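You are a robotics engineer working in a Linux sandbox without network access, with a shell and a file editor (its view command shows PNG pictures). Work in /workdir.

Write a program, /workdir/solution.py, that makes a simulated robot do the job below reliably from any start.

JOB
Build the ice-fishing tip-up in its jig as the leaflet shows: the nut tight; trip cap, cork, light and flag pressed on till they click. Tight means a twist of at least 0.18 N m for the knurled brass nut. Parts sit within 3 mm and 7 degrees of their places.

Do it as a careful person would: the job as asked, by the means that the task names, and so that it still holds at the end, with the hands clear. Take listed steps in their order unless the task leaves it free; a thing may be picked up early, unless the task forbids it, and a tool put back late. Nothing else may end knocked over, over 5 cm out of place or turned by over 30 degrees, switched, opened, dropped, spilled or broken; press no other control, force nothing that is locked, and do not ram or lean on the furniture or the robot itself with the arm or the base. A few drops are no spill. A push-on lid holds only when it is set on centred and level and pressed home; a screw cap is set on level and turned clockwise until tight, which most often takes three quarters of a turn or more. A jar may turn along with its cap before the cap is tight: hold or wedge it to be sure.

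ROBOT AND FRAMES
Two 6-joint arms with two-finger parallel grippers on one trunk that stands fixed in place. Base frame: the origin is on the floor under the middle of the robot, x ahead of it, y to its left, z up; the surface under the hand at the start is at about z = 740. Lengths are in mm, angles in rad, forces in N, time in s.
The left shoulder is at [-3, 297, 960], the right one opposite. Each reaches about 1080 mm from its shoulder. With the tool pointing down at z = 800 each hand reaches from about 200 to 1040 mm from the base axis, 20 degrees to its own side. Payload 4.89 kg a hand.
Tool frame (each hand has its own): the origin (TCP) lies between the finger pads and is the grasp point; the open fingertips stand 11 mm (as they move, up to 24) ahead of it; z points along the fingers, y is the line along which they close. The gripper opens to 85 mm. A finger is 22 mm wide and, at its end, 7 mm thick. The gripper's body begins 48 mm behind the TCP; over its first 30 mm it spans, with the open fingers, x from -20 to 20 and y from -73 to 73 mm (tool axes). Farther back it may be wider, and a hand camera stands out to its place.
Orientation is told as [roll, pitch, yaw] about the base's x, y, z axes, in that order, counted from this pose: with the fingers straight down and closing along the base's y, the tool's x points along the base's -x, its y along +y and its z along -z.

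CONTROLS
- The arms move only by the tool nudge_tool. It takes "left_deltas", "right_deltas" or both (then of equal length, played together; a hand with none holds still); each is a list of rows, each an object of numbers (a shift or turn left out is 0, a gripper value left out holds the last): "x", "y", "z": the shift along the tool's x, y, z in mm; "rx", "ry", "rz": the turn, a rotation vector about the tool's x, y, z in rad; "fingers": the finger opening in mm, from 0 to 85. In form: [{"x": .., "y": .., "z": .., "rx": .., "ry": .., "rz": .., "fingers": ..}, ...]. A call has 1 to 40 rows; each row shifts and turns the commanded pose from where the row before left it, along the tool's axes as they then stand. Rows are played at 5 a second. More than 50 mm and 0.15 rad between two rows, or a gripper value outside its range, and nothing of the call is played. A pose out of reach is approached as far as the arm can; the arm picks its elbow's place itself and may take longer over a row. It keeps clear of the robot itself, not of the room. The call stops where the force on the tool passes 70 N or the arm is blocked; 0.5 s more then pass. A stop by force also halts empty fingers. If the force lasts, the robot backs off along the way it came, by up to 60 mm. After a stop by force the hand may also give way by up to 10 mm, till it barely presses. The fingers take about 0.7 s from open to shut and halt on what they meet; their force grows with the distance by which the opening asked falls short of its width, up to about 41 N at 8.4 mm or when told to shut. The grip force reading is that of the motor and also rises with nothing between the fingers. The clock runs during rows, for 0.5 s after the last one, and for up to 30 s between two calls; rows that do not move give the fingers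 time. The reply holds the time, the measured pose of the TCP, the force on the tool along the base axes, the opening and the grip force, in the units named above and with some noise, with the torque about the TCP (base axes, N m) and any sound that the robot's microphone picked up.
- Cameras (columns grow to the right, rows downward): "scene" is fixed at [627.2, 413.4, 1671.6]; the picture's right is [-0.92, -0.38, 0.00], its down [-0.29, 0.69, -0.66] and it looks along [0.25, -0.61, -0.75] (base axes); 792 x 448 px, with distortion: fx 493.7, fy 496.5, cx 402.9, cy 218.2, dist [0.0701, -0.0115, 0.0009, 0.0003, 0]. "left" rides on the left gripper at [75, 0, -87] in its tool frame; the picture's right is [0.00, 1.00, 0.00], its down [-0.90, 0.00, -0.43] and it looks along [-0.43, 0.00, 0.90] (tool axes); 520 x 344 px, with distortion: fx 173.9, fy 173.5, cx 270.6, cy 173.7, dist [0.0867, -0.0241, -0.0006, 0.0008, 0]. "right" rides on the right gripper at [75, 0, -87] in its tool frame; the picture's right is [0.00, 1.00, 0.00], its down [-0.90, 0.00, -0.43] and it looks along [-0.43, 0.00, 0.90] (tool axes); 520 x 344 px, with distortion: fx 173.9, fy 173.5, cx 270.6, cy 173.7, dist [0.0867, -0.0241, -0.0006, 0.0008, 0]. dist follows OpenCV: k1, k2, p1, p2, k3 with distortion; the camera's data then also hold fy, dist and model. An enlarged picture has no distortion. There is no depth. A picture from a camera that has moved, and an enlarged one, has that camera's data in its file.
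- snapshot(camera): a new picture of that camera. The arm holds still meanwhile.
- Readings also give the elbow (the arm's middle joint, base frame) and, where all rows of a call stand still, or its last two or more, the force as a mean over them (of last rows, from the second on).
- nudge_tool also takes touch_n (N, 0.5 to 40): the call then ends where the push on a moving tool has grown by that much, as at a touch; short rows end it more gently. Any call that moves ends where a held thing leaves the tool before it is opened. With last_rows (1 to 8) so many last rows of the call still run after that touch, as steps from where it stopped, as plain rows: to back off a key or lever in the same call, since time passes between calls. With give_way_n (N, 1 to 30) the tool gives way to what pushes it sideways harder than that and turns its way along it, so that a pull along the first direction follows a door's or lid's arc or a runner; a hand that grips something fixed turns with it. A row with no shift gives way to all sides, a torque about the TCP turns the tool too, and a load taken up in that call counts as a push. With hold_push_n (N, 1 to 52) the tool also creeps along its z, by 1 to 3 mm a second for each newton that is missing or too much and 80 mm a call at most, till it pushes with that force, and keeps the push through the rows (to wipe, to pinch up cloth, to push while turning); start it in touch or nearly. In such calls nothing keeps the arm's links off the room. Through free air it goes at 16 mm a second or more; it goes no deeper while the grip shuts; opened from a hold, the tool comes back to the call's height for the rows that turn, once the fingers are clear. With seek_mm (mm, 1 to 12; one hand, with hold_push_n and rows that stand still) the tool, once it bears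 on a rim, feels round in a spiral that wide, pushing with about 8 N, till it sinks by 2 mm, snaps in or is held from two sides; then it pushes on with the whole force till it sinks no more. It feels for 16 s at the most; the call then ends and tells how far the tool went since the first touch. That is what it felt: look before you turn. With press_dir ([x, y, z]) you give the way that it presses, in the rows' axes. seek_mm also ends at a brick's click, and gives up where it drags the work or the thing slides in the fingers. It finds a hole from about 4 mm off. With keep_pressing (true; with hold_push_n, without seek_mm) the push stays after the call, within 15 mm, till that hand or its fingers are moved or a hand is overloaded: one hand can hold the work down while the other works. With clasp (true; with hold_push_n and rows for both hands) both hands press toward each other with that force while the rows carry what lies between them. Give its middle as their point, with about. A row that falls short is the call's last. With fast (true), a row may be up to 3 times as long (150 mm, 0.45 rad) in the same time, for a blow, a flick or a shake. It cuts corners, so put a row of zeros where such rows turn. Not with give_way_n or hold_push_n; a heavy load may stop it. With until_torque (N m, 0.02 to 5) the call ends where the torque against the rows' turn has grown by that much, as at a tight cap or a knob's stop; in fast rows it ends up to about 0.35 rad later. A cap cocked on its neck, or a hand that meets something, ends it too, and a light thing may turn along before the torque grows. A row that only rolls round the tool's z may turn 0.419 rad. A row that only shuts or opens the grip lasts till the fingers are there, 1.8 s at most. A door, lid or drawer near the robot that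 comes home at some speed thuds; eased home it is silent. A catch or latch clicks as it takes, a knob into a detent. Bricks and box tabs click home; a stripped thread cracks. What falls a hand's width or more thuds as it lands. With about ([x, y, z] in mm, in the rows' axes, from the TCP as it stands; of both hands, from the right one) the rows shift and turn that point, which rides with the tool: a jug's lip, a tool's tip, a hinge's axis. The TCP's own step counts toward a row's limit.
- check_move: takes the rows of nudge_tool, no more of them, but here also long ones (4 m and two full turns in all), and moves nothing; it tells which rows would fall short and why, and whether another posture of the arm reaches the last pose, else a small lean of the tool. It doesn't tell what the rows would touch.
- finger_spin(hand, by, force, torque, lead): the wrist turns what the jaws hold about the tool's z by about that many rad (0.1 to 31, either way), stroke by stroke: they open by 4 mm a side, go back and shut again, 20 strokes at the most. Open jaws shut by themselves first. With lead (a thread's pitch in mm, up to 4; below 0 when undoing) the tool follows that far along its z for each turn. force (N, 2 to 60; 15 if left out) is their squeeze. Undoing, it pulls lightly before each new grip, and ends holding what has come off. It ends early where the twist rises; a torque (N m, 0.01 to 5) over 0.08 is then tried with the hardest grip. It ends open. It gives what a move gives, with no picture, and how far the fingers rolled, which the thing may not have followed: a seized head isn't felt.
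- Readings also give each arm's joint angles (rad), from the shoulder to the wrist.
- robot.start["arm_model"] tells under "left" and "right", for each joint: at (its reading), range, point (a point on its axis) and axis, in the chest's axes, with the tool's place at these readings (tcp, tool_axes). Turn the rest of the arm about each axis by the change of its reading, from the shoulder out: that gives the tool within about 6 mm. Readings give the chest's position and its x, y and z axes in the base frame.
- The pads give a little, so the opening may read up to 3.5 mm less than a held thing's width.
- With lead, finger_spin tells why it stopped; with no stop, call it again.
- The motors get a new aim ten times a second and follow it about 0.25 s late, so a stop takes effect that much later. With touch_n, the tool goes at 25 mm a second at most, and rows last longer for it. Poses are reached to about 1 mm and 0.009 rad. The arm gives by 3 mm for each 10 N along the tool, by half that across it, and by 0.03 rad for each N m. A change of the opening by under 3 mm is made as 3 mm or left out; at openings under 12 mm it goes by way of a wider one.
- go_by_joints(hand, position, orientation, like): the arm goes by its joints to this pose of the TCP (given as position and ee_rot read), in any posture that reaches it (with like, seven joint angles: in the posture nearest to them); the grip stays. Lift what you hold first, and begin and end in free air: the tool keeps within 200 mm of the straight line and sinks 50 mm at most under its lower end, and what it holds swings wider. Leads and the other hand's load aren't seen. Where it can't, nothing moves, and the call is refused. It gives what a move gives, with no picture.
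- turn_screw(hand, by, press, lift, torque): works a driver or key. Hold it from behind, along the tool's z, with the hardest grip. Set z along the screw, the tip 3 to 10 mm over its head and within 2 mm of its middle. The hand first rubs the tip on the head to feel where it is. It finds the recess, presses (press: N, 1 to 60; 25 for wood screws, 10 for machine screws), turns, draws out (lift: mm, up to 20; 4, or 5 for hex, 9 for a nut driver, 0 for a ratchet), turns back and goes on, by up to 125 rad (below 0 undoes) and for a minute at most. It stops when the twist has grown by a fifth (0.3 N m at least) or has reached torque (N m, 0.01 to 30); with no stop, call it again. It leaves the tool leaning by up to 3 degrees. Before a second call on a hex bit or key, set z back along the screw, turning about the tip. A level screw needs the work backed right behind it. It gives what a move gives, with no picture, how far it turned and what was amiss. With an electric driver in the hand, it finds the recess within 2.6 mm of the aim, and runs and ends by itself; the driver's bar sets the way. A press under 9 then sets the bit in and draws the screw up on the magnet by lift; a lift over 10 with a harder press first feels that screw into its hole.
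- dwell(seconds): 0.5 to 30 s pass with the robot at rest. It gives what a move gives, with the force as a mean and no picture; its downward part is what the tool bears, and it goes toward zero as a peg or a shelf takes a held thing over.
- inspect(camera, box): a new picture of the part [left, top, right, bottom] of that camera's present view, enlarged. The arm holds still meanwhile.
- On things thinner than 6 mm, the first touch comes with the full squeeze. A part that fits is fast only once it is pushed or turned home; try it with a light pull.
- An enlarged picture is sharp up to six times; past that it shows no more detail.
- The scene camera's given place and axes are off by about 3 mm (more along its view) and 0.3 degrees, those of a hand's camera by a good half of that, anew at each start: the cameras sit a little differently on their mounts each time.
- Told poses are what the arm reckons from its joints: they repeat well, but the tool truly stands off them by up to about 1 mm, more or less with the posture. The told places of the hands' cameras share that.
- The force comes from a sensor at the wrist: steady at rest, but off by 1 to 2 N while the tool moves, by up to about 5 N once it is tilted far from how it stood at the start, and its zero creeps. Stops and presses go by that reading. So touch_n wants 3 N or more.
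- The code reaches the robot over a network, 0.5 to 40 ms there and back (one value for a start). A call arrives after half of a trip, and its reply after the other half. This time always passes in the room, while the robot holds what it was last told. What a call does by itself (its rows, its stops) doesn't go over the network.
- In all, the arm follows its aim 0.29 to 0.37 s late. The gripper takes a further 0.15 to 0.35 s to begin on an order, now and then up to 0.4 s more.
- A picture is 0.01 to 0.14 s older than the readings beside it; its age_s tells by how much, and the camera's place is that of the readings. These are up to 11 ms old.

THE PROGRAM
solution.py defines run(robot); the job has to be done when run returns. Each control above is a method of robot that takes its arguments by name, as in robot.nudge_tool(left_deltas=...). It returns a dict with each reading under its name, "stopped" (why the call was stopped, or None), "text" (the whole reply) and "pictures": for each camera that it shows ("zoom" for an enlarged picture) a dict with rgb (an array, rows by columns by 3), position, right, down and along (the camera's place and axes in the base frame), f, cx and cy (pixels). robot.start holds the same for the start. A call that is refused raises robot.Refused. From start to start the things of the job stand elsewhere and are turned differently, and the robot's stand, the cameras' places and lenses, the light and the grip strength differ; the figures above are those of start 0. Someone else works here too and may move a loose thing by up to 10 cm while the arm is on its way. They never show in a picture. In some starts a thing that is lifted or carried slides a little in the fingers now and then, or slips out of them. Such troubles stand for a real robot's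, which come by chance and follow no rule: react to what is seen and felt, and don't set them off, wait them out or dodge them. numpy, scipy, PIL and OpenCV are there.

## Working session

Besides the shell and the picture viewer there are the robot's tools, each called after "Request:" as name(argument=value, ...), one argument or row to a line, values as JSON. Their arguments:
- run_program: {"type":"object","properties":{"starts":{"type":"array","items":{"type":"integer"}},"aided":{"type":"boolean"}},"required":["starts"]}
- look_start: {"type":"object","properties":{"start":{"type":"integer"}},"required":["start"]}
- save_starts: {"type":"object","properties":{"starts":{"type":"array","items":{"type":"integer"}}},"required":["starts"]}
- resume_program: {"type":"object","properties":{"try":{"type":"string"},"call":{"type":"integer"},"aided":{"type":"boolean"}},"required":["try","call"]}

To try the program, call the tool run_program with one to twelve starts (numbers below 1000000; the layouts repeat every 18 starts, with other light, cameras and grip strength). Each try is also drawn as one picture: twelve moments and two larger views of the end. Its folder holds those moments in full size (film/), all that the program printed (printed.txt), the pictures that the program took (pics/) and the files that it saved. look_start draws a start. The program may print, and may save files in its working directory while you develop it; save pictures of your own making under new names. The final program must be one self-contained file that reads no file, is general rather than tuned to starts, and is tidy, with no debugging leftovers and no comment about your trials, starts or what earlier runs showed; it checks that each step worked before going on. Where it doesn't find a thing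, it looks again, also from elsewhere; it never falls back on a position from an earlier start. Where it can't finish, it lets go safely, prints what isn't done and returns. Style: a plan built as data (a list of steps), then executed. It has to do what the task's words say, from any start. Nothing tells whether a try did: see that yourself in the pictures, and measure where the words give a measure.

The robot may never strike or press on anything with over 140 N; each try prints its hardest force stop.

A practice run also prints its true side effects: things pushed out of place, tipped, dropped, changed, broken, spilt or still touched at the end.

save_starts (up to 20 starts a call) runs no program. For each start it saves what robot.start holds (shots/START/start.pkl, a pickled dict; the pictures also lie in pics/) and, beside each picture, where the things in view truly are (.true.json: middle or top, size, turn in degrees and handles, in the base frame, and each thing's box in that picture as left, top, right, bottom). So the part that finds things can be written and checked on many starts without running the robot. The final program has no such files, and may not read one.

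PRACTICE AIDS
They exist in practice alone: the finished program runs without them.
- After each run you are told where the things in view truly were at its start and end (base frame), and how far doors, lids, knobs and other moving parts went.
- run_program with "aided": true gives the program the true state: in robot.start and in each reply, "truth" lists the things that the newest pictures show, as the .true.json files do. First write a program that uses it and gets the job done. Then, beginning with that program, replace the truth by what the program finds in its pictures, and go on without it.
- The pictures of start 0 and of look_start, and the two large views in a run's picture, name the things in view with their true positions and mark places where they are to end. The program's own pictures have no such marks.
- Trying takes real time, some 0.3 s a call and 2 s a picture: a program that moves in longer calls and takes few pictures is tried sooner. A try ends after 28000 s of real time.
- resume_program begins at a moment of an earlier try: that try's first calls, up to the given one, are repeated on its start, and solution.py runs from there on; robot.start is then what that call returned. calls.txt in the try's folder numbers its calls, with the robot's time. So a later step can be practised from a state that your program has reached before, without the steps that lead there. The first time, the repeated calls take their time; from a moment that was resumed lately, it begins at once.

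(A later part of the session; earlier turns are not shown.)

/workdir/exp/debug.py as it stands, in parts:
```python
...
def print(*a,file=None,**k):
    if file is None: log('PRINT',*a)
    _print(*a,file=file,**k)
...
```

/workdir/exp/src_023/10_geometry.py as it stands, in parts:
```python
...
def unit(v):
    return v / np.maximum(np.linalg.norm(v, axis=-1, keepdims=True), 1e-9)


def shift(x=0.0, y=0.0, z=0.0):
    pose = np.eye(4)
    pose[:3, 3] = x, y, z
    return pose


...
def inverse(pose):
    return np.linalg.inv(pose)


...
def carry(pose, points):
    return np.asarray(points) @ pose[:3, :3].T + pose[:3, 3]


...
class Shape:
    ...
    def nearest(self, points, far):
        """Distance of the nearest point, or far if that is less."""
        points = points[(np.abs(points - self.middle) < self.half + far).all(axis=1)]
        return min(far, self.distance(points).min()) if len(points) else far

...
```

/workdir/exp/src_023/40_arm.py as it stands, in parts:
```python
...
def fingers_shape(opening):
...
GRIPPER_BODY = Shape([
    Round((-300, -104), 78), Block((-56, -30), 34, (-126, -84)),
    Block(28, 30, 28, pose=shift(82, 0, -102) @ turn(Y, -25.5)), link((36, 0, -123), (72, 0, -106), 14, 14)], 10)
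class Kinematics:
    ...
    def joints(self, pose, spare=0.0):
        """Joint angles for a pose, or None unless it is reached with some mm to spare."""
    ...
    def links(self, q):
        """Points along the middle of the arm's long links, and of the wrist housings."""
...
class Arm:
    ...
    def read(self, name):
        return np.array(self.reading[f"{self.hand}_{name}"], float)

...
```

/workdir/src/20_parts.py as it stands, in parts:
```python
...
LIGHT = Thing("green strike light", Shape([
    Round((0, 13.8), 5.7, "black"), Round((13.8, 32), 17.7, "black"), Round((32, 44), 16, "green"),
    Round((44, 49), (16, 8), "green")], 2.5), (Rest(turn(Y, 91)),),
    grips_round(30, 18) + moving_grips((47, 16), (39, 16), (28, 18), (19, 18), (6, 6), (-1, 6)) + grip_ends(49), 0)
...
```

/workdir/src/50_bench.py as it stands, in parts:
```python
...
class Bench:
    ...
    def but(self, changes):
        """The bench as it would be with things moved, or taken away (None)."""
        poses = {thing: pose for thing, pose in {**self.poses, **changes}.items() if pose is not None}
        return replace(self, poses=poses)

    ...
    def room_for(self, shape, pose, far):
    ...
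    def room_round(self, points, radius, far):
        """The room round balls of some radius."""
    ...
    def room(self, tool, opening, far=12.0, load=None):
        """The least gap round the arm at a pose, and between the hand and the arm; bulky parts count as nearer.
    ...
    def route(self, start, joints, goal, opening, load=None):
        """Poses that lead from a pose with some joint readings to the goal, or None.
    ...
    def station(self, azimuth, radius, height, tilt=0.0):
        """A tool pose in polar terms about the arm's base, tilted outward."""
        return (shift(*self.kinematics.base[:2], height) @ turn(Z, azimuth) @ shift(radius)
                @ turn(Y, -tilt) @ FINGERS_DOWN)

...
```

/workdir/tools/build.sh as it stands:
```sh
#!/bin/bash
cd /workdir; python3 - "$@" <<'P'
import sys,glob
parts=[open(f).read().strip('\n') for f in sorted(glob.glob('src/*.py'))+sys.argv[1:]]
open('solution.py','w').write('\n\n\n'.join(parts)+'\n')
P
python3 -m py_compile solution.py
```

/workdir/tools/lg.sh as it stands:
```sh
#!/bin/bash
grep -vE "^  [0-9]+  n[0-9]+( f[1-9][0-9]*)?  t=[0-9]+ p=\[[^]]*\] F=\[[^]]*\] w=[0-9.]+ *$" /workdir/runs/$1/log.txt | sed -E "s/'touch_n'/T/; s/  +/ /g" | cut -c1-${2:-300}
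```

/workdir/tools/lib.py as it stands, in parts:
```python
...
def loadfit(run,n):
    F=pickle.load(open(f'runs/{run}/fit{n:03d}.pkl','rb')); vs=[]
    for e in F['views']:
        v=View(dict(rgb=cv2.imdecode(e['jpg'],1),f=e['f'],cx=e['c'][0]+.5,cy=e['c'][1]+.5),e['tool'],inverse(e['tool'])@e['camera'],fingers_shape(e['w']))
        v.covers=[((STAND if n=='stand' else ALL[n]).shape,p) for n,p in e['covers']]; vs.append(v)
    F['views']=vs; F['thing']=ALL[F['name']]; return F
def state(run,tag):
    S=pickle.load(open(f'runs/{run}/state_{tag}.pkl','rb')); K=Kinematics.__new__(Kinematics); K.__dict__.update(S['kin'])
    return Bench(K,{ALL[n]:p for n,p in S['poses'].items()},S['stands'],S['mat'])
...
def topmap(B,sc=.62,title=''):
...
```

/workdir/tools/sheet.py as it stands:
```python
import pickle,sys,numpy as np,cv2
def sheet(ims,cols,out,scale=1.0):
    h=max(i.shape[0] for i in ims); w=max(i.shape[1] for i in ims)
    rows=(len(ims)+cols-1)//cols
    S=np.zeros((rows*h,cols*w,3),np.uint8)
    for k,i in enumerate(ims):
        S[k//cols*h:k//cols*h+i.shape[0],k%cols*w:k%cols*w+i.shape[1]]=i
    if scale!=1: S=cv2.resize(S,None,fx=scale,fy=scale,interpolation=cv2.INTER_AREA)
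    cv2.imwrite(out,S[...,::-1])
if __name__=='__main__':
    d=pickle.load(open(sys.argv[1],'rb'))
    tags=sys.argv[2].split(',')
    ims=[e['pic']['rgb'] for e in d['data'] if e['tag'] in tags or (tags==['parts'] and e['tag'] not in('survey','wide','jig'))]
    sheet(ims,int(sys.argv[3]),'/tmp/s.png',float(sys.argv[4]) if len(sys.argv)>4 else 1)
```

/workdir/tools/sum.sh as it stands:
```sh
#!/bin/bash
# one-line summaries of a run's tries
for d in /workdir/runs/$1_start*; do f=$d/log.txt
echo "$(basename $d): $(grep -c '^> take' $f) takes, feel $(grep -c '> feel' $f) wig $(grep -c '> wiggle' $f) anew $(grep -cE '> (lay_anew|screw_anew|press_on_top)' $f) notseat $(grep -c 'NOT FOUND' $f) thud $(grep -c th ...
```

```bash
cd /workdir; bash tools/lg.sh 030_start17 220 | head -40
```

```text
STEP 3 black guide tube call 0
> locate black guide tube [1s]
FIT 1 confirm tube moved [-2.4 -1.9 -0.3] [-0. -0. -1.4] edge 0.29/0.22 at [ 870.7 -382.5 748.6] err [-19.4 -36.9 -5.3] n1 score 0.00 up [-1. -0. 0.]
> search [16s]
FIT 2 confirm tube moved [0.7 0.5 3.9] [-0. -0. -0.3] edge 0.95/0.95 at [ 923.5 -355.2 754.5] err [ 0. -0.4 0.5] n2 score 0.95 up [-1. -0. -0.]
> make_way [119s]
> drag [119s]
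 16 n1 f0 t=490 p=[909.2, -321.1, 910.7] F=[0.0, 0.5, -0.4] w=0.0 
 18 n16 {T: 5.0} t=496 p=[902.5, -346.7, 785.9] F=[-0.6, 0.5, 1.6] w=0.0 
 19 n31 {'hold_push_n': 5.0, 'press_dir': [0.0, 0.5, 0.87]} t=503 p=[783.8, -348.1, 763.0] F=[-1.0, 0.5, 1.1] w=0.0 
 20 n5 {T: 10.0} t=506 p=[783.6, -347.8, 822.8] F=[-1.2, 0.3, 1.0] w=0.0 
> locate black guide tube [138s]
FIT 3 confirm tube moved [0. 0. 0.] [ 0. -0. -0.] edge 0.00/0.00 at [ 804.1 -355.9 748.9] err [-101.4 3. -5. ] n1 score 0.00 up [-1. -0. -0.]
> search [148s]
FIT 4 confirm tube moved [-0.6 -0.5 1.1] [ 0.1 -0.1 179.9] edge 0.96/0.89 at [ 875.8 -339. 753.6] err [ 0.2 0.4 -0.4] n2 score 0.96 up [-1. -0. -0.]
> make_way [252s]
> drag [252s]
 36 n1 f0 t=566 p=[829.3, -273.4, 881.5] F=[-0.7, -1.1, -1.5] w=0.0 
 39 n16 {T: 5.0} t=580 p=[891.6, -349.3, 786.3] F=[-1.5, 0.3, 3.4] w=0.0 
 40 n31 {'hold_push_n': 5.0, 'press_dir': [0.0, -0.26, 0.97]} t=587 p=[771.9, -335.0, 763.8] F=[2.9, 0.6, 5.2] w=0.0 
 41 n5 {T: 10.0} t=590 p=[770.9, -334.5, 821.3] F=[-1.4, 0.7, -0.1] w=0.0 
> locate black guide tube [276s]
FIT 5 confirm tube moved [0. 0. 0.] [-0. 0. 0.] edge 0.00/0.00 at [ 756.6 -325. 748.9] err [-95. 10.3 -5. ] n1 score 0.00 up [-1. -0. -0.]
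> search [286s]
FIT 6 confirm tube moved [-0.8 1.6 3. ] [-0. -0. 1.1] edge 0.97/0.95 at [ 879.4 -357.2 753.6] err [-0.5 0. -0.4] n4 score 0.97 up [-1. -0. 0.]
> take black guide tube cost 6.9 w18 tilt 40/52 slide 0.0 goal [ 890.1 -286. 815.1] [302s]
FIT 7 hover tube moved [-0.2 -0.1 0.3] [0. 0.1 0. ] edge 0.97/0.94 at [ 879.1 -357.3 753.9] err [-0.7 -0.1 -0.1] 
 60 n11 {T: 7.0} t=636 p=[848.3, -339.1, 772.2] F=[-1.1, -0.2, 0.5] w=27.5 
 61 n1 f0 t=638 p=[848.3, -339.1, 772.2] F=[-1.2, -0.1, 0.3] w=17.6 
FIT 8 learn tube moved [-0.3 -0.3 -0.2] [-0. 0.2 -0.1] edge 0.65/0.36 at [ 878.7 -358. 754. ] err [-0.2 -0.7 -0.9] misread [-1. -0.1 -0.3] None
> enter [314s]
FIT 9 slide tube moved [ 0. -0. 0.] [ 0. -0. -0.] edge 0.89/0.83 at [ 889.1 -285.3 915.4] err [-0.9 0.6 -0.7] shift 0.1
 71 n18 {T: 5.0} t=662 p=[876.8, -273.3, 928.0] F=[-0.8, -1.9, -1.4] w=17.6 
 lower [77] from [ 0.1 -0.4 94. ] lean [-0. 0.1 -0.1] height 77.3
 72 n27 {T: 8.0} t=669 p=[876.3, -272.7, 850.6] F=[-0.4, -1.1, 0.0] w=17.6 stopped in row 27: TOUCH
 lower [-3. 8. 3.] from [ 0.1 -0.2 77.3] lean [-0. 0.1 -0.1] height 0.1
 74 n5 {T: 10.0} t=673 p=[876.5, -273.0, 910.0] F=[0.5, -1.7, -2.0] w=27.5 
FIT 10 seat tube moved [-0.6 -0.2 -0.2] [ 0.2 0.1 -0. ] edge 0.94/0.80 at [ 889.5 -286.2 814.9] err [-0.6 -0.3 -0.2] askew False fastened False
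> withdraw [349s]
```

```bash
cd /workdir; cp -r src exp/src_031; bash tools/build.sh exp/debug.py
```

```text
(no output)
```

Request:
run_program(
  starts=[200,201,202,203,204,205,206,207,208,209,210,211],
)

```text
start 200: the program ran to its end; ended at 1046 s after 418 calls; force stops 0; side effects: none; picture: runs/031_start200/film.png
truly, at the start (base frame, mm): spool shaft middle [910.0, -460.0, 824.0], turned -90.0 degrees; line spool middle [667.0, -564.0, 758.0], turned 9.0 degrees; red drag washer middle [870.0, 10.0, 756.0], turned -90.0 degrees; black guide tube middle [783.0, -583.0, 758.0], turned 165.0 degrees; pale cross stick middle [961.0, -50.0, 750.0], turned -84.0 degrees; orange flag stick middle [772.0, 4.0, 750.0], turned 89.0 degrees; steel top washer middle [870.0, 65.0, 756.0], turned -90.0 degrees; knurled brass nut middle [772.0, -318.0, 747.0], turned -90.0 degrees; black trip cap middle [950.0, -400.0, 749.0], turned 161.0 degrees; red signal flag middle [774.0, -419.0, 746.0], turned -116.0 degrees; green strike light middle [745.0, -544.0, 749.0], turned -179.0 degrees; hook cork middle [958.0, -283.0, 749.0], turned 24.0 degrees
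truly, at the end (base frame, mm): spool shaft middle [890.0, -235.0, 825.0], turned -92.0 degrees; line spool middle [890.0, -235.0, 793.0], turned 120.0 degrees; red drag washer middle [890.0, -234.0, 813.0], turned -155.0 degrees; black guide tube middle [889.0, -234.0, 833.0], turned -171.0 degrees; pale cross stick middle [890.0, -235.0, 861.0], turned 90.0 degrees; orange flag stick middle [890.0, -235.0, 861.0], turned -180.0 degrees; steel top washer middle [890.0, -235.0, 873.0], turned -180.0 degrees; knurled brass nut middle [890.0, -235.0, 882.0], turned -168.0 degrees; black trip cap middle [890.0, -235.0, 904.0], turned 178.0 degrees; red signal flag middle [765.0, -236.0, 921.0], turned -179.0 degrees; green strike light middle [995.0, -234.0, 882.0], turned 151.0 degrees; hook cork middle [952.0, -235.0, 875.0], turned -116.0 degrees
Setback: the line spool has slipped out.
The tip-up is built.

start 201: the program ran to its end; ended at 960 s after 365 calls; force stops 0; side effects: none; picture: runs/031_start201/film.png
truly, at the start (base frame, mm): spool shaft middle [910.0, -460.0, 824.0], turned -90.0 degrees; line spool middle [706.0, -604.0, 758.0], turned 113.0 degrees; red drag washer middle [870.0, 10.0, 756.0], turned -90.0 degrees; black guide tube middle [728.0, -181.0, 758.0], turned -142.0 degrees; pale cross stick middle [683.0, 133.0, 750.0], turned 66.0 degrees; orange flag stick middle [783.0, 23.0, 750.0], turned -93.0 degrees; steel top washer middle [869.0, 56.0, 756.0], turned -90.0 degrees; knurled brass nut middle [845.0, -442.0, 747.0], turned -146.0 degrees; black trip cap middle [795.0, -246.0, 749.0], turned -175.0 degrees; red signal flag middle [980.0, -663.0, 746.0], turned -21.0 degrees; green strike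 light middle [866.0, -626.0, 749.0], turned 66.0 degrees; hook cork middle [643.0, -307.0, 749.0], turned 168.0 degrees
truly, at the end (base frame, mm): spool shaft middle [890.0, -235.0, 825.0], turned -93.0 degrees; line spool middle [890.0, -235.0, 793.0], turned -99.0 degrees; red drag washer middle [891.0, -235.0, 813.0], turned -155.0 degrees; black guide tube middle [890.0, -234.0, 833.0], turned -145.0 degrees; pale cross stick middle [891.0, -235.0, 861.0], turned 90.0 degrees; orange flag stick middle [891.0, -235.0, 861.0], turned -180.0 degrees; steel top washer middle [891.0, -235.0, 873.0], turned -165.0 degrees; knurled brass nut middle [891.0, -235.0, 882.0], turned -167.0 degrees; black trip cap middle [891.0, -235.0, 904.0], turned 178.0 degrees; red signal flag middle [980.0, -663.0, 747.0], turned -21.0 degrees; green strike light middle [770.0, -645.0, 749.0], turned 163.0 degrees; hook cork middle [953.0, -235.0, 875.0], turned 161.0 degrees; tin of beeswax middle [690.0, -850.0, 737.0], turned 0.0 degrees; checker middle [823.0, -927.0, 730.0], turned 0.0 degrees; checker middle [924.0, -927.0, 730.0], turned 0.0 degrees; checker middle [775.0, -975.0, 730.0], turned 0.0 degrees
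Setback: there is no free way for the arm.
Setback: there is no room to move the fingers.
Setback: there is no room to move the fingers.
Setback: there is no room to move the fingers.
Setback: there is no room to move the fingers.
Setback: there is no room to move the fingers.
Setback: there is no room to move the fingers.
Setback: there is no room to move the fingers.
Setback: there is no room to move the fingers.
Setback: there is no room to move the fingers.
Giving up: the green strike light can't be put in place.
The hand isn't clear: there is no room to move the fingers.
Not done: green strike light, red signal flag.

start 202: the program ran to its end; ended at 1122 s after 431 calls; force stops 0; side effects: none; picture: runs/031_start202/film.png
truly, at the start (base frame, mm): spool shaft middle [910.0, -510.0, 824.0], turned -90.0 degrees; line spool middle [779.0, -445.0, 758.0], turned -78.0 degrees; red drag washer middle [870.0, -40.0, 756.0], turned -90.0 degrees; black guide tube middle [808.0, -542.0, 758.0], turned -161.0 degrees; pale cross stick middle [662.0, -73.0, 750.0], turned -100.0 degrees; orange flag stick middle [814.0, -3.0, 750.0], turned -92.0 degrees; steel top washer middle [870.0, 15.0, 756.0], turned -90.0 degrees; knurled brass nut middle [984.0, -400.0, 747.0], turned -24.0 degrees; black trip cap middle [652.0, -591.0, 749.0], turned 53.0 degrees; red signal flag middle [735.0, -612.0, 746.0], turned 67.0 degrees; green strike light middle [790.0, -343.0, 749.0], turned 93.0 degrees; hook cork middle [725.0, -297.0, 749.0], turned 32.0 degrees
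truly, at the end (base frame, mm): spool shaft middle [890.0, -285.0, 825.0], turned -92.0 degrees; line spool middle [889.0, -285.0, 793.0], turned 161.0 degrees; red drag washer middle [890.0, -285.0, 813.0], turned -180.0 degrees; black guide tube middle [889.0, -285.0, 833.0], turned -133.0 degrees; pale cross stick middle [890.0, -285.0, 861.0], turned -90.0 degrees; orange flag stick middle [890.0, -285.0, 861.0], turned -180.0 degrees; steel top washer middle [890.0, -285.0, 873.0], turned 166.0 degrees; knurled brass nut middle [890.0, -285.0, 882.0], turned -106.0 degrees; black trip cap middle [890.0, -285.0, 904.0], turned -179.0 degrees; red signal flag middle [765.0, -285.0, 921.0], turned -179.0 degrees; green strike light middle [995.0, -284.0, 882.0], turned -154.0 degrees; hook cork middle [952.0, -285.0, 875.0], turned -166.0 degrees
The tip-up is built.

start 203: the program ran to its end; ended at 1182 s after 413 calls; force stops 0; side effects: none; picture: runs/031_start203/film.png
truly, at the start (base frame, mm): spool shaft middle [910.0, -460.0, 824.0], turned -90.0 degrees; line spool middle [780.0, -513.0, 758.0], turned 164.0 degrees; red drag washer middle [870.0, 10.0, 756.0], turned -90.0 degrees; black guide tube middle [849.0, -637.0, 758.0], turned -11.0 degrees; pale cross stick middle [735.0, 94.0, 750.0], turned 107.0 degrees; orange flag stick middle [1009.0, -127.0, 750.0], turned -108.0 degrees; steel top washer middle [870.0, 65.0, 756.0], turned -90.0 degrees; knurled brass nut middle [986.0, -568.0, 747.0], turned -88.0 degrees; black trip cap middle [708.0, -596.0, 749.0], turned -133.0 degrees; red signal flag middle [805.0, -663.0, 746.0], turned 2.0 degrees; green strike light middle [802.0, -606.0, 749.0], turned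 29.0 degrees; hook cork middle [703.0, -377.0, 749.0], turned -140.0 degrees
truly, at the end (base frame, mm): spool shaft middle [890.0, -235.0, 825.0], turned -93.0 degrees; line spool middle [890.0, -235.0, 793.0], turned -78.0 degrees; red drag washer middle [890.0, -235.0, 813.0], turned -154.0 degrees; black guide tube middle [890.0, -235.0, 833.0], turned 15.0 degrees; pale cross stick middle [890.0, -235.0, 861.0], turned 90.0 degrees; orange flag stick middle [890.0, -235.0, 861.0], turned 180.0 degrees; steel top washer middle [890.0, -235.0, 873.0], turned 180.0 degrees; knurled brass nut middle [890.0, -235.0, 882.0], turned -133.0 degrees; black trip cap middle [891.0, -235.0, 904.0], turned -177.0 degrees; red signal flag middle [765.0, -234.0, 921.0], turned 180.0 degrees; green strike light middle [995.0, -235.0, 881.0], turned 152.0 degrees; hook cork middle [952.0, -235.0, 875.0], turned 158.0 degrees
The tip-up is built.

start 204: the program ran to its end; ended at 1156 s after 433 calls; force stops 0; side effects: none; picture: runs/031_start204/film.png
truly, at the start (base frame, mm): spool shaft middle [910.0, -460.0, 824.0], turned -90.0 degrees; line spool middle [977.0, -455.0, 758.0], turned 70.0 degrees; red drag washer middle [870.0, 10.0, 756.0], turned -90.0 degrees; black guide tube middle [644.0, -475.0, 758.0], turned -150.0 degrees; pale cross stick middle [868.0, -81.0, 750.0], turned -174.0 degrees; orange flag stick middle [765.0, 88.0, 750.0], turned 108.0 degrees; steel top washer middle [870.0, 65.0, 756.0], turned -90.0 degrees; knurled brass nut middle [984.0, -641.0, 747.0], turned 33.0 degrees; black trip cap middle [783.0, -296.0, 749.0], turned -167.0 degrees; red signal flag middle [953.0, -671.0, 746.0], turned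 -160.0 degrees; green strike light middle [799.0, -678.0, 749.0], turned -50.0 degrees; hook cork middle [872.0, -299.0, 754.0], turned -178.0 degrees
truly, at the end (base frame, mm): spool shaft middle [891.0, -235.0, 825.0], turned -91.0 degrees; line spool middle [891.0, -234.0, 793.0], turned 98.0 degrees; red drag washer middle [890.0, -235.0, 813.0], turned -155.0 degrees; black guide tube middle [891.0, -235.0, 833.0], turned -121.0 degrees; pale cross stick middle [890.0, -235.0, 861.0], turned -90.0 degrees; orange flag stick middle [890.0, -235.0, 861.0], turned 180.0 degrees; steel top washer middle [890.0, -235.0, 873.0], turned -149.0 degrees; knurled brass nut middle [891.0, -235.0, 882.0], turned 26.0 degrees; black trip cap middle [891.0, -235.0, 904.0], turned 179.0 degrees; red signal flag middle [766.0, -235.0, 921.0], turned 180.0 degrees; green strike light middle [995.0, -236.0, 881.0], turned 176.0 degrees; hook cork middle [952.0, -235.0, 875.0], turned -172.0 degrees
The tip-up is built.

start 205: the program ran to its end; ended at 1216 s after 495 calls; force stops 0; side effects: none; picture: runs/031_start205/film.png
truly, at the start (base frame, mm): spool shaft middle [969.0, -318.0, 824.0], turned -45.0 degrees; line spool middle [879.0, -131.0, 758.0], turned -12.0 degrees; red drag washer middle [608.0, -14.0, 756.0], turned -45.0 degrees; black guide tube middle [611.0, -325.0, 758.0], turned -37.0 degrees; pale cross stick middle [440.0, -21.0, 750.0], turned -51.0 degrees; orange flag stick middle [679.0, -160.0, 750.0], turned -81.0 degrees; steel top washer middle [579.0, 14.0, 756.0], turned -43.0 degrees; knurled brass nut middle [1009.0, -456.0, 747.0], turned 48.0 degrees; black trip cap middle [946.0, -263.0, 749.0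], turned 13.0 degrees; red signal flag middle [896.0, -503.0, 746.0], turned 112.0 degrees; green strike light middle [1078.0, -483.0, 749.0], turned -107.0 degrees; hook cork middle [856.0, -357.0, 749.0], turned -166.0 degrees; tip-up leaflet middle [756.0, 157.0, 873.0], turned -47.0 degrees
truly, at the end (base frame, mm): line spool middle [796.0, -174.0, 793.0], turned -75.0 degrees; red drag washer middle [795.0, -173.0, 813.0], turned 12.0 degrees; black guide tube middle [795.0, -174.0, 833.0], turned -25.0 degrees; pale cross stick middle [795.0, -174.0, 861.0], turned -45.0 degrees; orange flag stick middle [795.0, -174.0, 861.0], turned -135.0 degrees; steel top washer middle [795.0, -174.0, 873.0], turned 20.0 degrees; knurled brass nut middle [795.0, -174.0, 882.0], turned 16.0 degrees; black trip cap middle [795.0, -174.0, 904.0], turned 45.0 degrees; red signal flag middle [707.0, -263.0, 920.0], turned -135.0 degrees; green strike light middle [869.0, -99.0, 882.0], turned 125.0 degrees; hook cork middle [839.0, -130.0, 875.0], turned 160.0 degrees
The tip-up is built.

start 206: the program ran to its end; ended at 1462 s after 459 calls; force stops 0; side effects: none; picture: runs/031_start206/film.png
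truly, at the start (base frame, mm): spool shaft middle [910.0, -460.0, 824.0], turned -90.0 degrees; line spool middle [789.0, -154.0, 758.0], turned 142.0 degrees; red drag washer middle [870.0, 10.0, 756.0], turned -90.0 degrees; black guide tube middle [693.0, -399.0, 758.0], turned -24.0 degrees; pale cross stick middle [692.0, 13.0, 750.0], turned -99.0 degrees; orange flag stick middle [803.0, 77.0, 750.0], turned 98.0 degrees; steel top washer middle [870.0, 65.0, 756.0], turned -90.0 degrees; knurled brass nut middle [846.0, -651.0, 747.0], turned -170.0 degrees; black trip cap middle [975.0, -248.0, 749.0], turned -170.0 degrees; red signal flag middle [938.0, -687.0, 746.0], turned 131.0 degrees; green strike light middle [643.0, -538.0, 749.0], turned -65.0 degrees; hook cork middle [698.0, -305.0, 749.0], turned -155.0 degrees
truly, at the end (base frame, mm): spool shaft middle [890.0, -235.0, 825.0], turned -93.0 degrees; line spool middle [890.0, -235.0, 793.0], turned -40.0 degrees; red drag washer middle [891.0, -235.0, 813.0], turned -158.0 degrees; black guide tube middle [890.0, -234.0, 833.0], turned 3.0 degrees; pale cross stick middle [890.0, -235.0, 861.0], turned 90.0 degrees; orange flag stick middle [890.0, -235.0, 861.0], turned 180.0 degrees; steel top washer middle [890.0, -235.0, 873.0], turned 179.0 degrees; knurled brass nut middle [890.0, -235.0, 882.0], turned 106.0 degrees; black trip cap middle [890.0, -235.0, 904.0], turned 176.0 degrees; red signal flag middle [765.0, -235.0, 921.0], turned -180.0 degrees; green strike light middle [995.0, -236.0, 881.0], turned 174.0 degrees; hook cork middle [952.0, -236.0, 875.0], turned -171.0 degrees
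The tip-up is built.

start 207: the program ran to its end; ended at 1027 s after 405 calls; force stops 0; side effects: none; picture: runs/031_start207/film.png
truly, at the start (base frame, mm): spool shaft middle [910.0, -460.0, 824.0], turned -90.0 degrees; line spool middle [792.0, -639.0, 758.0], turned -168.0 degrees; red drag washer middle [870.0, 10.0, 756.0], turned -90.0 degrees; black guide tube middle [787.0, -458.0, 758.0], turned 163.0 degrees; pale cross stick middle [759.0, 148.0, 750.0], turned 64.0 degrees; orange flag stick middle [757.0, -140.0, 750.0], turned -101.0 degrees; steel top washer middle [870.0, 65.0, 756.0], turned -90.0 degrees; knurled brass nut middle [701.0, -408.0, 747.0], turned -134.0 degrees; black trip cap middle [851.0, -476.0, 749.0], turned -76.0 degrees; red signal flag middle [889.0, -700.0, 746.0], turned -6.0 degrees; green strike light middle [797.0, -356.0, 749.0], turned 162.0 degrees; hook cork middle [986.0, -640.0, 749.0], turned -176.0 degrees
truly, at the end (base frame, mm): spool shaft middle [890.0, -235.0, 825.0], turned -92.0 degrees; line spool middle [890.0, -235.0, 793.0], turned 9.0 degrees; red drag washer middle [890.0, -235.0, 813.0], turned 115.0 degrees; black guide tube middle [889.0, -235.0, 833.0], turned -170.0 degrees; pale cross stick middle [890.0, -235.0, 861.0], turned 90.0 degrees; orange flag stick middle [890.0, -235.0, 861.0], turned -180.0 degrees; steel top washer middle [890.0, -235.0, 873.0], turned -166.0 degrees; knurled brass nut middle [890.0, -235.0, 882.0], turned -146.0 degrees; black trip cap middle [890.0, -235.0, 904.0], turned 2.0 degrees; red signal flag middle [765.0, -236.0, 921.0], turned -180.0 degrees; green strike light middle [995.0, -235.0, 881.0], turned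 -153.0 degrees; hook cork middle [952.0, -235.0, 875.0], turned -156.0 degrees
The tip-up is built.

start 208: the program ran to its end; ended at 1159 s after 441 calls; force stops 0; side effects: none; picture: runs/031_start208/film.png
truly, at the start (base frame, mm): spool shaft middle [910.0, -460.0, 824.0], turned -90.0 degrees; line spool middle [739.0, -193.0, 758.0], turned -77.0 degrees; red drag washer middle [870.0, 10.0, 756.0], turned -90.0 degrees; black guide tube middle [714.0, -412.0, 758.0], turned -100.0 degrees; pale cross stick middle [673.0, 53.0, 750.0], turned 96.0 degrees; orange flag stick middle [790.0, 139.0, 750.0], turned 95.0 degrees; steel top washer middle [870.0, 65.0, 756.0], turned -90.0 degrees; knurled brass nut middle [758.0, -345.0, 747.0], turned -125.0 degrees; black trip cap middle [814.0, -360.0, 749.0], turned 82.0 degrees; red signal flag middle [1006.0, -545.0, 748.0], turned 92.0 degrees; green strike light middle [791.0, -671.0, 749.0], turned -22.0 degrees; hook cork middle [932.0, -354.0, 749.0], turned -102.0 degrees
truly, at the end (base frame, mm): spool shaft middle [890.0, -235.0, 825.0], turned -93.0 degrees; line spool middle [890.0, -235.0, 793.0], turned 39.0 degrees; red drag washer middle [889.0, -235.0, 813.0], turned 174.0 degrees; black guide tube middle [889.0, -235.0, 833.0], turned -103.0 degrees; pale cross stick middle [890.0, -235.0, 861.0], turned 90.0 degrees; orange flag stick middle [890.0, -235.0, 861.0], turned -180.0 degrees; steel top washer middle [890.0, -235.0, 873.0], turned 180.0 degrees; knurled brass nut middle [889.0, -235.0, 882.0], turned -167.0 degrees; black trip cap middle [889.0, -235.0, 904.0], turned -1.0 degrees; red signal flag middle [765.0, -235.0, 920.0], turned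 -180.0 degrees; green strike light middle [995.0, -235.0, 882.0], turned 179.0 degrees; hook cork middle [952.0, -235.0, 875.0], turned 173.0 degrees
The tip-up is built.

start 209: the program ran to its end; ended at 1002 s after 400 calls; force stops 0; side effects: none; picture: runs/031_start209/film.png
truly, at the start (base frame, mm): spool shaft middle [910.0, -560.0, 824.0], turned -90.0 degrees; line spool middle [771.0, -512.0, 758.0], turned -163.0 degrees; red drag washer middle [870.0, -90.0, 756.0], turned -90.0 degrees; black guide tube middle [678.0, -545.0, 758.0], turned 133.0 degrees; pale cross stick middle [703.0, -90.0, 750.0], turned -64.0 degrees; orange flag stick middle [941.0, -30.0, 750.0], turned 93.0 degrees; steel top washer middle [870.0, -35.0, 756.0], turned -90.0 degrees; knurled brass nut middle [714.0, -591.0, 747.0], turned 175.0 degrees; black trip cap middle [782.0, -270.0, 749.0], turned -45.0 degrees; red signal flag middle [841.0, -494.0, 746.0], turned -138.0 degrees; green strike light middle [751.0, -378.0, 749.0], turned -80.0 degrees; hook cork middle [689.0, -478.0, 749.0], turned -80.0 degrees
truly, at the end (base frame, mm): spool shaft middle [890.0, -335.0, 825.0], turned -93.0 degrees; line spool middle [890.0, -335.0, 793.0], turned 75.0 degrees; red drag washer middle [890.0, -334.0, 813.0], turned 174.0 degrees; black guide tube middle [890.0, -334.0, 833.0], turned 160.0 degrees; pale cross stick middle [890.0, -335.0, 861.0], turned -90.0 degrees; orange flag stick middle [890.0, -335.0, 861.0], turned -180.0 degrees; steel top washer middle [889.0, -335.0, 873.0], turned 164.0 degrees; knurled brass nut middle [889.0, -335.0, 882.0], turned 148.0 degrees; black trip cap middle [889.0, -335.0, 904.0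], turned 2.0 degrees; red signal flag middle [765.0, -336.0, 920.0], turned -179.0 degrees; green strike light middle [994.0, -335.0, 882.0], turned 180.0 degrees; hook cork middle [951.0, -335.0, 875.0], turned -165.0 degrees
The tip-up is built.

start 210: the program ran to its end; ended at 1124 s after 439 calls; force stops 0; side effects: none; picture: runs/031_start210/film.png
truly, at the start (base frame, mm): spool shaft middle [910.0, -460.0, 824.0], turned -90.0 degrees; line spool middle [858.0, -679.0, 758.0], turned -139.0 degrees; red drag washer middle [870.0, 10.0, 756.0], turned -90.0 degrees; black guide tube middle [694.0, -262.0, 758.0], turned 168.0 degrees; pale cross stick middle [654.0, 31.0, 750.0], turned -101.0 degrees; orange flag stick middle [759.0, -158.0, 750.0], turned -95.0 degrees; steel top washer middle [870.0, 65.0, 756.0], turned -90.0 degrees; knurled brass nut middle [710.0, -460.0, 747.0], turned 125.0 degrees; black trip cap middle [968.0, -371.0, 749.0], turned -58.0 degrees; red signal flag middle [959.0, -592.0, 746.0], turned 167.0 degrees; green strike light middle [879.0, -322.0, 754.0], turned -5.0 degrees; hook cork middle [874.0, -596.0, 749.0], turned -165.0 degrees
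truly, at the end (base frame, mm): spool shaft middle [890.0, -235.0, 825.0], turned -93.0 degrees; line spool middle [890.0, -235.0, 793.0], turned -126.0 degrees; red drag washer middle [889.0, -235.0, 813.0], turned -157.0 degrees; black guide tube middle [889.0, -235.0, 833.0], turned 166.0 degrees; pale cross stick middle [890.0, -235.0, 861.0], turned -90.0 degrees; orange flag stick middle [890.0, -235.0, 861.0], turned -180.0 degrees; steel top washer middle [890.0, -235.0, 873.0], turned -166.0 degrees; knurled brass nut middle [889.0, -235.0, 882.0], turned 102.0 degrees; black trip cap middle [889.0, -235.0, 904.0], turned 0.0 degrees; red signal flag middle [765.0, -235.0, 920.0], turned 180.0 degrees; green strike light middle [995.0, -235.0, 882.0], turned -172.0 degrees; hook cork middle [952.0, -235.0, 875.0], turned 176.0 degrees
The tip-up is built.

start 211: the program ran to its end; ended at 1038 s after 403 calls; force stops 0; side effects: none; picture: runs/031_start211/film.png
truly, at the start (base frame, mm): spool shaft middle [910.0, -460.0, 824.0], turned -90.0 degrees; line spool middle [750.0, -497.0, 758.0], turned 88.0 degrees; red drag washer middle [870.0, 10.0, 756.0], turned -90.0 degrees; black guide tube middle [751.0, -343.0, 758.0], turned 116.0 degrees; pale cross stick middle [712.0, 28.0, 750.0], turned -88.0 degrees; orange flag stick middle [798.0, 70.0, 750.0], turned 105.0 degrees; steel top washer middle [870.0, 65.0, 756.0], turned -90.0 degrees; knurled brass nut middle [836.0, -561.0, 747.0], turned 122.0 degrees; black trip cap middle [826.0, -670.0, 749.0], turned 141.0 degrees; red signal flag middle [810.0, -333.0, 749.0], turned -92.0 degrees; green strike light middle [959.0, -506.0, 749.0], turned -64.0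 degrees; hook cork middle [822.0, -615.0, 749.0], turned -54.0 degrees
truly, at the end (base frame, mm): spool shaft middle [890.0, -235.0, 825.0], turned -93.0 degrees; line spool middle [890.0, -235.0, 793.0], turned -127.0 degrees; red drag washer middle [890.0, -235.0, 813.0], turned 174.0 degrees; black guide tube middle [889.0, -235.0, 833.0], turned 113.0 degrees; pale cross stick middle [890.0, -235.0, 861.0], turned 90.0 degrees; orange flag stick middle [890.0, -235.0, 861.0], turned 180.0 degrees; steel top washer middle [890.0, -235.0, 873.0], turned 170.0 degrees; knurled brass nut middle [890.0, -235.0, 882.0], turned 127.0 degrees; black trip cap middle [889.0, -235.0, 904.0], turned -178.0 degrees; red signal flag middle [765.0, -235.0, 920.0], turned -179.0 degrees; green strike light middle [995.0, -236.0, 882.0], turned 153.0 degrees; hook cork middle [952.0, -235.0, 875.0], turned 26.0 degrees
The tip-up is built.
```

```bash
cd /workdir; bash tools/sum.sh 031
```

```text
031_start200: 15 takes, feel 0 wig 0 anew 0 notseat 0 thud 0 snaps 14 14 14 22 [1771s]
031_start201: 13 takes, feel 0 wig 0 anew 0 notseat 0 thud 0 snaps 14 22 [1489s]
031_start202: 14 takes, feel 0 wig 1 anew 0 notseat 0 thud 0 snaps 14 14 14 14 [1520s]
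031_start203: 14 takes, feel 0 wig 0 anew 0 notseat 0 thud 0 snaps 14 14 14 14 [1564s]
031_start204: 15 takes, feel 0 wig 0 anew 0 notseat 0 thud 0 snaps 14 22 14 14 [1580s]
031_start205: 17 takes, feel 1 wig 0 anew 0 notseat 0 thud 0 snaps 14 14 14 22 [1659s]
031_start206: 14 takes, feel 2 wig 0 anew 2 notseat 0 thud 0 snaps 14 40 14 14 [1907s]
031_start207: 14 takes, feel 0 wig 0 anew 0 notseat 1 thud 0 snaps 14 14 14 14 [1427s]
031_start208: 15 takes, feel 0 wig 0 anew 0 notseat 0 thud 0 snaps 14 22 14 22 [1521s]
031_start209: 14 takes, feel 0 wig 0 anew 0 notseat 0 thud 0 snaps 14 14 14 22 [1400s]
031_start210: 15 takes, feel 0 wig 0 anew 0 notseat 0 thud 0 snaps 14 14 14 22 [1546s]
031_start211: 14 takes, feel 0 wig 1 anew 0 notseat 0 thud 0 snaps 14 14 14 22 [1427s]
```

```bash
cd /workdir; bash tools/lg.sh 031_start201 240 | sed -n '/STEP 10/,$p' | head -60; echo; sed -n '/STEP 10/,$p' runs/031_start201/log.txt | grep -E "^  [0-9]+" | tail -12 | cut -c1-200
```

```text
STEP 10 green strike light call 325
FIT 54 hole stick moved [ 0. 0.3 -0.1] [-0. 0.1 -0.3] edge 0.87/0.85 at [ 890.2 -235.1 850.2] 
> locate green strike light [1194s]
FIT 55 confirm light moved [-0.8 -0.4 0.6] [ 0. -0. 0.5] edge 0.73/0.61 at [ 855.7 -648.5 749.4] n1 score 0.65 up [-1. -0. -0.]
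> take green strike light cost 1.2 w6 tilt 0/0 slide 0.0 goal [ 767. -670.6 749.3] [1202s]
FIT 56 hover light moved [ 0.4 0.6 -0.2] [-0.1 0. -0.1] edge 0.78/0.55 at [ 856.1 -647.9 749.3] 
 337 n11 {T: 7.0} t=855 p=[855.4, -648.9, 765.1] F=[0.2, 0.6, 0.0] w=22.3 
 338 n1 f0 t=856 p=[855.4, -648.8, 765.0] F=[0.6, 0.3, -0.2] w=6.0 
> set_down [1211s]
 341 n6 {T: 5.0} t=861 p=[766.2, -671.3, 774.7] F=[0.3, -0.2, 0.4] w=6.0 
 lower [10] from [-0.9 -0. 32.8] lean [-0.2 0. -0.2] height 9.7
 342 n16 {T: 3.5} t=864 p=[766.4, -671.4, 765.0] F=[-0.1, -0.2, 1.2] w=6.0 stopped in row 13: TOUCH
 lower [-6. 3.5] from [-0.6 0.3 9.7] lean [-0.1 0.2 -0.2] height -0.0
 344 n5 {T: 10.0} t=869 p=[766.5, -671.5, 824.5] F=[0.4, 0.1, -0.7] w=16.1 
> locate green strike light [1218s]
FIT 57 confirm light moved [-4.9 0.9 -0.1] [ 0. -0. -0.6] edge 0.72/0.59 at [ 761.9 -669.7 749.2] n1 score 0.65 up [-1. 0. -0.]
> take green strike light cost 4.1 w18 tilt 60/31 slide 0.0 goal [ 995.2 -235.2 855.7] [1222s]
FIT 58 hover light moved [ 1.1 -0.5 -0.4] [ 0. -0. -0.1] edge 0.79/0.59 at [ 763. -670.1 748.8] 
 355 n11 {T: 7.0} t=906 p=[775.2, -626.8, 764.5] F=[1.4, -2.0, 2.0] w=33.6 
 356 n1 f0 t=908 p=[775.2, -626.8, 764.5] F=[1.1, -1.8, 1.7] w=17.6 
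FIT 59 learn light moved [-0. -0.4 -0. ] [-0.1 0. 0.1] edge 0.76/0.64 at [ 763.5 -670.2 748.8] misread [ 0.3 -0.1 -0.5] None
> enter [1249s]
PRINT Setback: there is no free way for the arm.
 359 dwell n0 {'seconds': 1.5} t=918 p=[775.6, -626.5, 824.3] F=[0.7, -1.8, 1.1] w=17.6 
> set_down [1260s]
 361 n6 {T: 5.0} t=920 p=[774.9, -627.1, 774.4] F=[1.0, -1.9, 1.8] w=17.6 
 lower [10] from [ 0.4 0.1 32.7] lean [-0.1 -0.2 0.2] height 9.9
 362 n16 {T: 3.5} t=923 p=[774.8, -625.9, 764.4] F=[1.5, -1.8, 2.5] w=17.6 stopped in row 13: TOUCH
 lower [-6. 3.5] from [ 0.3 -0.4 9.9] lean [-0.1 -0.2 0.2] height -0.1
 364 n5 {T: 10.0} t=928 p=[775.0, -625.9, 823.9] F=[1.0, -1.9, 0.4] w=27.1 
PRINT Setback: there is no room to move the fingers.
PRINT Setback: there is no room to move the fingers.
PRINT Setback: there is no room to move the fingers.
> look_again [1323s]
spot red signal flag False q 0.00 at [ 985. -597. 752.] up [-0.2 1. -0. ] [1388s]
PRINT Setback: there is no room to move the fingers.
PRINT Setback: there is no room to move the fingers.
PRINT Setback: there is no room to move the fingers.
PRINT Setback: there is no room to move the fingers.
PRINT Setback: there is no room to move the fingers.
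PRINT Setback: there is no room to move the fingers.
PRINT Giving up: the green strike light can't be put in place.
> withdraw [1489s]
 365 n5 {T: 5.0} t=960 p=[774.7, -625.9, 883.8] F=[1.0, -2.1, 0.6] w=27.1 
PRINT The hand isn't clear: there is no room to move the fingers.
PRINT Not done: green strike light, red signal flag.

  352  n40  t=899 p=[730.3, -632.0, 906.6] F=[0.7, -1.0, 1.6] w=33.6 
  353  n18  t=903 p=[775.0, -626.3, 824.8] F=[0.4, -1.6, 1.4] w=33.6 
  355  n11 {'touch_n': 7.0} t=906 p=[775.2, -626.8, 764.5] F=[1.4, -2.0, 2.0] w=33.6 
  356  n1 f0  t=908 p=[775.2, -626.8, 764.5] F=[1.1, -1.8, 1.7] w=17.6 
  358  n7  t=910 p=[775.6, -626.6, 824.3] F=[0.6, -2.0, 1.2] w=17.6 
  359 dwell n0 {'seconds': 1.5} t=918 p=[775.6, -626.5, 824.3] F=[0.7, -1.8, 1.1] w=17.6 
  360  n1  t=918 p=[775.0, -626.6, 797.2] F=[0.7, -1.8, 1.8] w=17.6 
  361  n6 {'touch_n': 5.0} t=920 p=[774.9, -627.1, 774.4] F=[1.0, -1.9, 1.8] w=17.6 
  362  n16 {'touch_n': 3.5} t=923 p=[774.8, -625.9, 764.4] F=[1.5, -1.8, 2.5] w=17.6 stopped in row 13: TOUCH
  363  n1 f28  t=924 p=[774.8, -625.9, 764.3] F=[1.2, -1.7, 1.3] w=27.1 
  364  n5 {'touch_n': 10.0} t=928 p=[775.0, -625.9, 823.9] F=[1.0, -1.9, 0.4] w=27.1 
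  365  n5 {'touch_n': 5.0} t=960 p=[774.7, -625.9, 883.8] F=[1.0, -2.1, 0.6] w=27.1 
```

```bash
cd /workdir; bash tools/lg.sh 031_start206 200 | sed -n '/STEP 9/,/STEP 10/p' | head -70; echo; bash tools/lg.sh 031_start207 200 | grep -B8 -A8 "NOT FOUND"
```

```text
STEP 9 hook cork call 332
FIT 51 hole stick moved [-1.1 -1.3 0. ] [ 0.1 -0. -0. ] edge 0.84/0.80 at [ 889.2 -235.8 851.7] 
> locate hook cork [1664s]
FIT 52 confirm cork moved [ 0.7 -1.3 -2.9] [0. 0. 0.1] edge 0.83/0.76 at [ 688. -290.6 748.4] n1 score 0.80 up [-1. 0. 0.1]
> take hook cork cost 2.6 w20 tilt 45/41 slide 0.0 goal [ 951.2 -236.1 858. ] [1669s]
FIT 53 hover cork moved [ 0.1 -0.1 -0.1] [ 0. 0. -0.2] edge 0.82/0.51 at [ 688.1 -290.7 748.3] 
 344 n11 {T: 7.0} t=1220 p=[713.3, -327.6, 766.3] F=[-0.5, 1.8, -0.2] w=36.0 
 346 n1 f0 t=1222 p=[713.2, -327.7, 765.3] F=[-0.2, 1.9, 0.5] w=20.4 
FIT 54 learn cork moved [-0. -0.5 -0. ] [ 0. -0. -0.] edge 0.76/0.61 at [ 687.3 -291.2 748.3] misread [ 1. -0.2 -0.9] None
> enter [1677s]
FIT 55 slide cork moved [-0. 0. -0.] [ 0. 0. -0.] edge 0.82/0.80 at [ 950.4 -236.4 883.6] shift 0.1
 352 n15 {T: 5.0} t=1236 p=[937.0, -235.2, 908.6] F=[-0.7, 0.3, 1.0] w=20.4 
 lower [4.] from [-0. -0.2 18.5] lean [ 0. -0.1 0.2] height 5.0
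 353 n22 {T: 14.0} t=1241 p=[938.1, -235.3, 896.3] F=[-0.5, 0.3, 3.6] w=20.4 stopped in row 22: TOUCH
 lower [-17. 14.] from [ 0.1 -0.2 5. ] lean [ 0. -0.1 0.2] height -7.2
 355 n5 {T: 10.0} t=1246 p=[937.1, -235.5, 954.7] F=[-0.2, -0.2, 0.5] w=30.8 
FIT 56 seat cork moved [ 0.2 -0.2 -0.4] [ 0.3 -0. -0. ] edge 0.74/0.62 at [ 951.3 -236.2 857.6] askew False fastened False
> press_on_top [1705s]
 361 n1 f0 t=1254 p=[931.5, -220.0, 966.2] F=[0.9, 1.1, 0.3] w=0.0 
 363 n10 {T: 5.0} t=1260 p=[947.4, -237.1, 918.6] F=[0.9, -0.4, 2.1] w=0.0 stopped in row 10: TOUCH
 364 n39 {T: 40} t=1267 p=[947.6, -237.5, 916.9] F=[0.3, 0.6, 5.6] w=0.0 heard: snap stopped in row 30: TOUCH
FIT 57 seat cork moved [ 1.5 -0.7 -1.4] [0.3 0.3 0. ] edge 0.79/0.60 at [ 952.6 -236.7 856.5] askew False fastened True
STEP 10 green strike light call 370

FIT 61 learn light moved [ 0.1 -0.2 -0. ] [-0. -0. 0.] edge 0.79/0.59 at [ 790.5 -335.1 748.9] misread [ 0.5 -0. -0.7] None
> enter [1324s]
FIT 62 slide light moved [ 0. -0. -0.] [-0. 0. 0.] edge 0.78/0.70 at [ 993.7 -234.5 882. ] shift 0.1
 366 n15 {T: 5.0} t=945 p=[979.2, -235.3, 907.4] F=[0.5, 0.0, 1.1] w=17.6 stopped in row 15: TOUCH
 lower [4.] from [ 0.3 0.1 18.4] lean [-0.1 0.3 0.1] height 5.8
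 367 n22 {T: 14.0} t=950 p=[979.8, -235.5, 900.9] F=[0.0, -0.5, 1.8] w=17.6 heard: snap stopped in row 19: TOUCH
 lower [-16.2 14. ] from [ 0.4 -0.2 5.8] lean [-0. 0.1 0.1] height -0.6
 369 n5 {T: 10.0} t=954 p=[978.6, -234.6, 959.8] F=[0.0, 0.5, -1.2] w=28.4 
FIT 63 seat light moved [0. 0. 0.] [-0. -0. 0.] edge 0.52/0.42 at [ 994.8 -234.5 856.4] NOT FOUND
STEP 11 red signal flag call 374
FIT 64 hole stick moved [ 1. -0.8 0.1] [-0.1 0.1 -0.3] edge 0.93/0.83 at [ 890.8 -235.5 850.8] 
> locate red signal flag [1367s]
FIT 65 confirm flag moved [ 0.3 -0.4 -0.5] [-0. -0.7 0.1] edge 0.69/0.53 at [ 876.3 -636.3 750.9] n1 score 0.69 up [-0.2 1. -0. ]
> take red signal flag cost 5.2 w21 tilt 53/40 slide 0.0 goal [ 785.8 -235.2 857.2] [1374s]
FIT 66 hover flag moved [0. 0.3 0.2] [ 0.1 -0.9 0.1] edge 0.73/0.48 at [ 876.1 -636. 751. ] 
 386 n11 {T: 7.0} t=984 p=[868.1, -678.6, 767.0] F=[-0.2, -1.5, -1.0] w=36.8 
 389 n1 f0 t=987 p=[869.1, -678.4, 767.1] F=[-0.9, -1.9, -0.5] w=20.9 
```

```bash
cd /workdir; cat > /tmp/d1.py <<'E'
exec(open('tools/lib.py').read())
B=state('031_start201','build10'); F=loadfit('031_start201',59); tool=shift(z=60)@F['views'][0].tool
B=B.but({LIGHT:F['out']}); K=B.kinematics
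q=K.joints(tool,spare=-3); print(q,K.limits.T,K.joints(tool),K.joints(tool,5),tool)
print('room',B.room(tool,27,25),[B.room(tool,w,25) for w in (40,60,85)])
arm,wr=K.links(q); print(B.room_round(arm,64,100),B.room_round(wr,49,100),B.room_for(GRIPPER_BODY,tool,100),GRIPPER_BODY.nearest(carry(inverse(tool),arm),200)-61,fingers_shape(27).nearest(carry(inverse(tool),arm),200)-61)
for up,inw in ((40, 0), (80, 20), (130, 50), (180, 90), (240, 140), (60, 80), (120, 160)):
    way = up * Z + inw * unit((K.base - tool[:3, 3]) * (1, 1, 0)); p=shift(*way)@tool; j=K.joints(p,5); print(up,inw,j,B.room(p,27,25))
g=B.station(0,550,1120); print(K.joints(g))
t=time.time(); print(B.route(tool,q,g,27) is not None,time.time()-t)
cv2.imwrite('/tmp/maps.png',topmap(B)[:,:,::-1])
E
python /tmp/d1.py; grep -nE "^ *(35[0-9]|36[0-5])" runs/031_start201/calls.txt | cut -c1-200 | head -3
```

```text
[-0.18  0.97  1.26  2.08  2.61 -1.39] [[-2.97 -1.66  0.03 -1.15 -2.97 -3.05]
 [ 2.97  1.95  2.86  4.76  2.97  3.05]] [-0.18  0.97  1.26  2.08  2.61 -1.39] [-0.18  0.97  1.26  2.08  2.61 -1.39] [[  -0.14   -0.96   -0.23  775.2 ]
 [  -0.48    0.27   -0.83 -626.8 ]
 [   0.87   -0.     -0.5   824.5 ]
 [   0.      0.      0.      1.  ]]
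room 5.319891099803229 [np.float64(5.319891099803229), np.float64(5.319891099803229), np.float64(5.319891099803229)]
100 55.36285577963301 63.72264335960044 5.319891099803229 11.151890975742816
40 0 [-0.18  0.91  1.25  2.01  2.61 -1.39] 5.067687796386679
80 20 [-0.18  0.82  1.32  1.98  2.61 -1.39] 4.545028491169219
130 50 [-0.17  0.69  1.4   1.93  2.61 -1.38] 3.746464711572756
180 90 [-0.17  0.56  1.49  1.87  2.61 -1.36] 2.6655492043045825
240 140 [-0.16  0.39  1.57  1.77  2.61 -1.35] 1.1646516485284124
60 80 [-0.17  0.73  1.54  2.1   2.61 -1.37] 3.7087305059592808
120 160 [-0.15  0.5   1.76  2.06  2.61 -1.34] 1.4054015940892413
[-0.25  0.1   1.53  1.62  1.57 -0.25]
False 4.975492000579834
350:350 876.3 s nudge_tool
351:351 890.1 s nudge_tool
352:352 898.8 s nudge_tool
```

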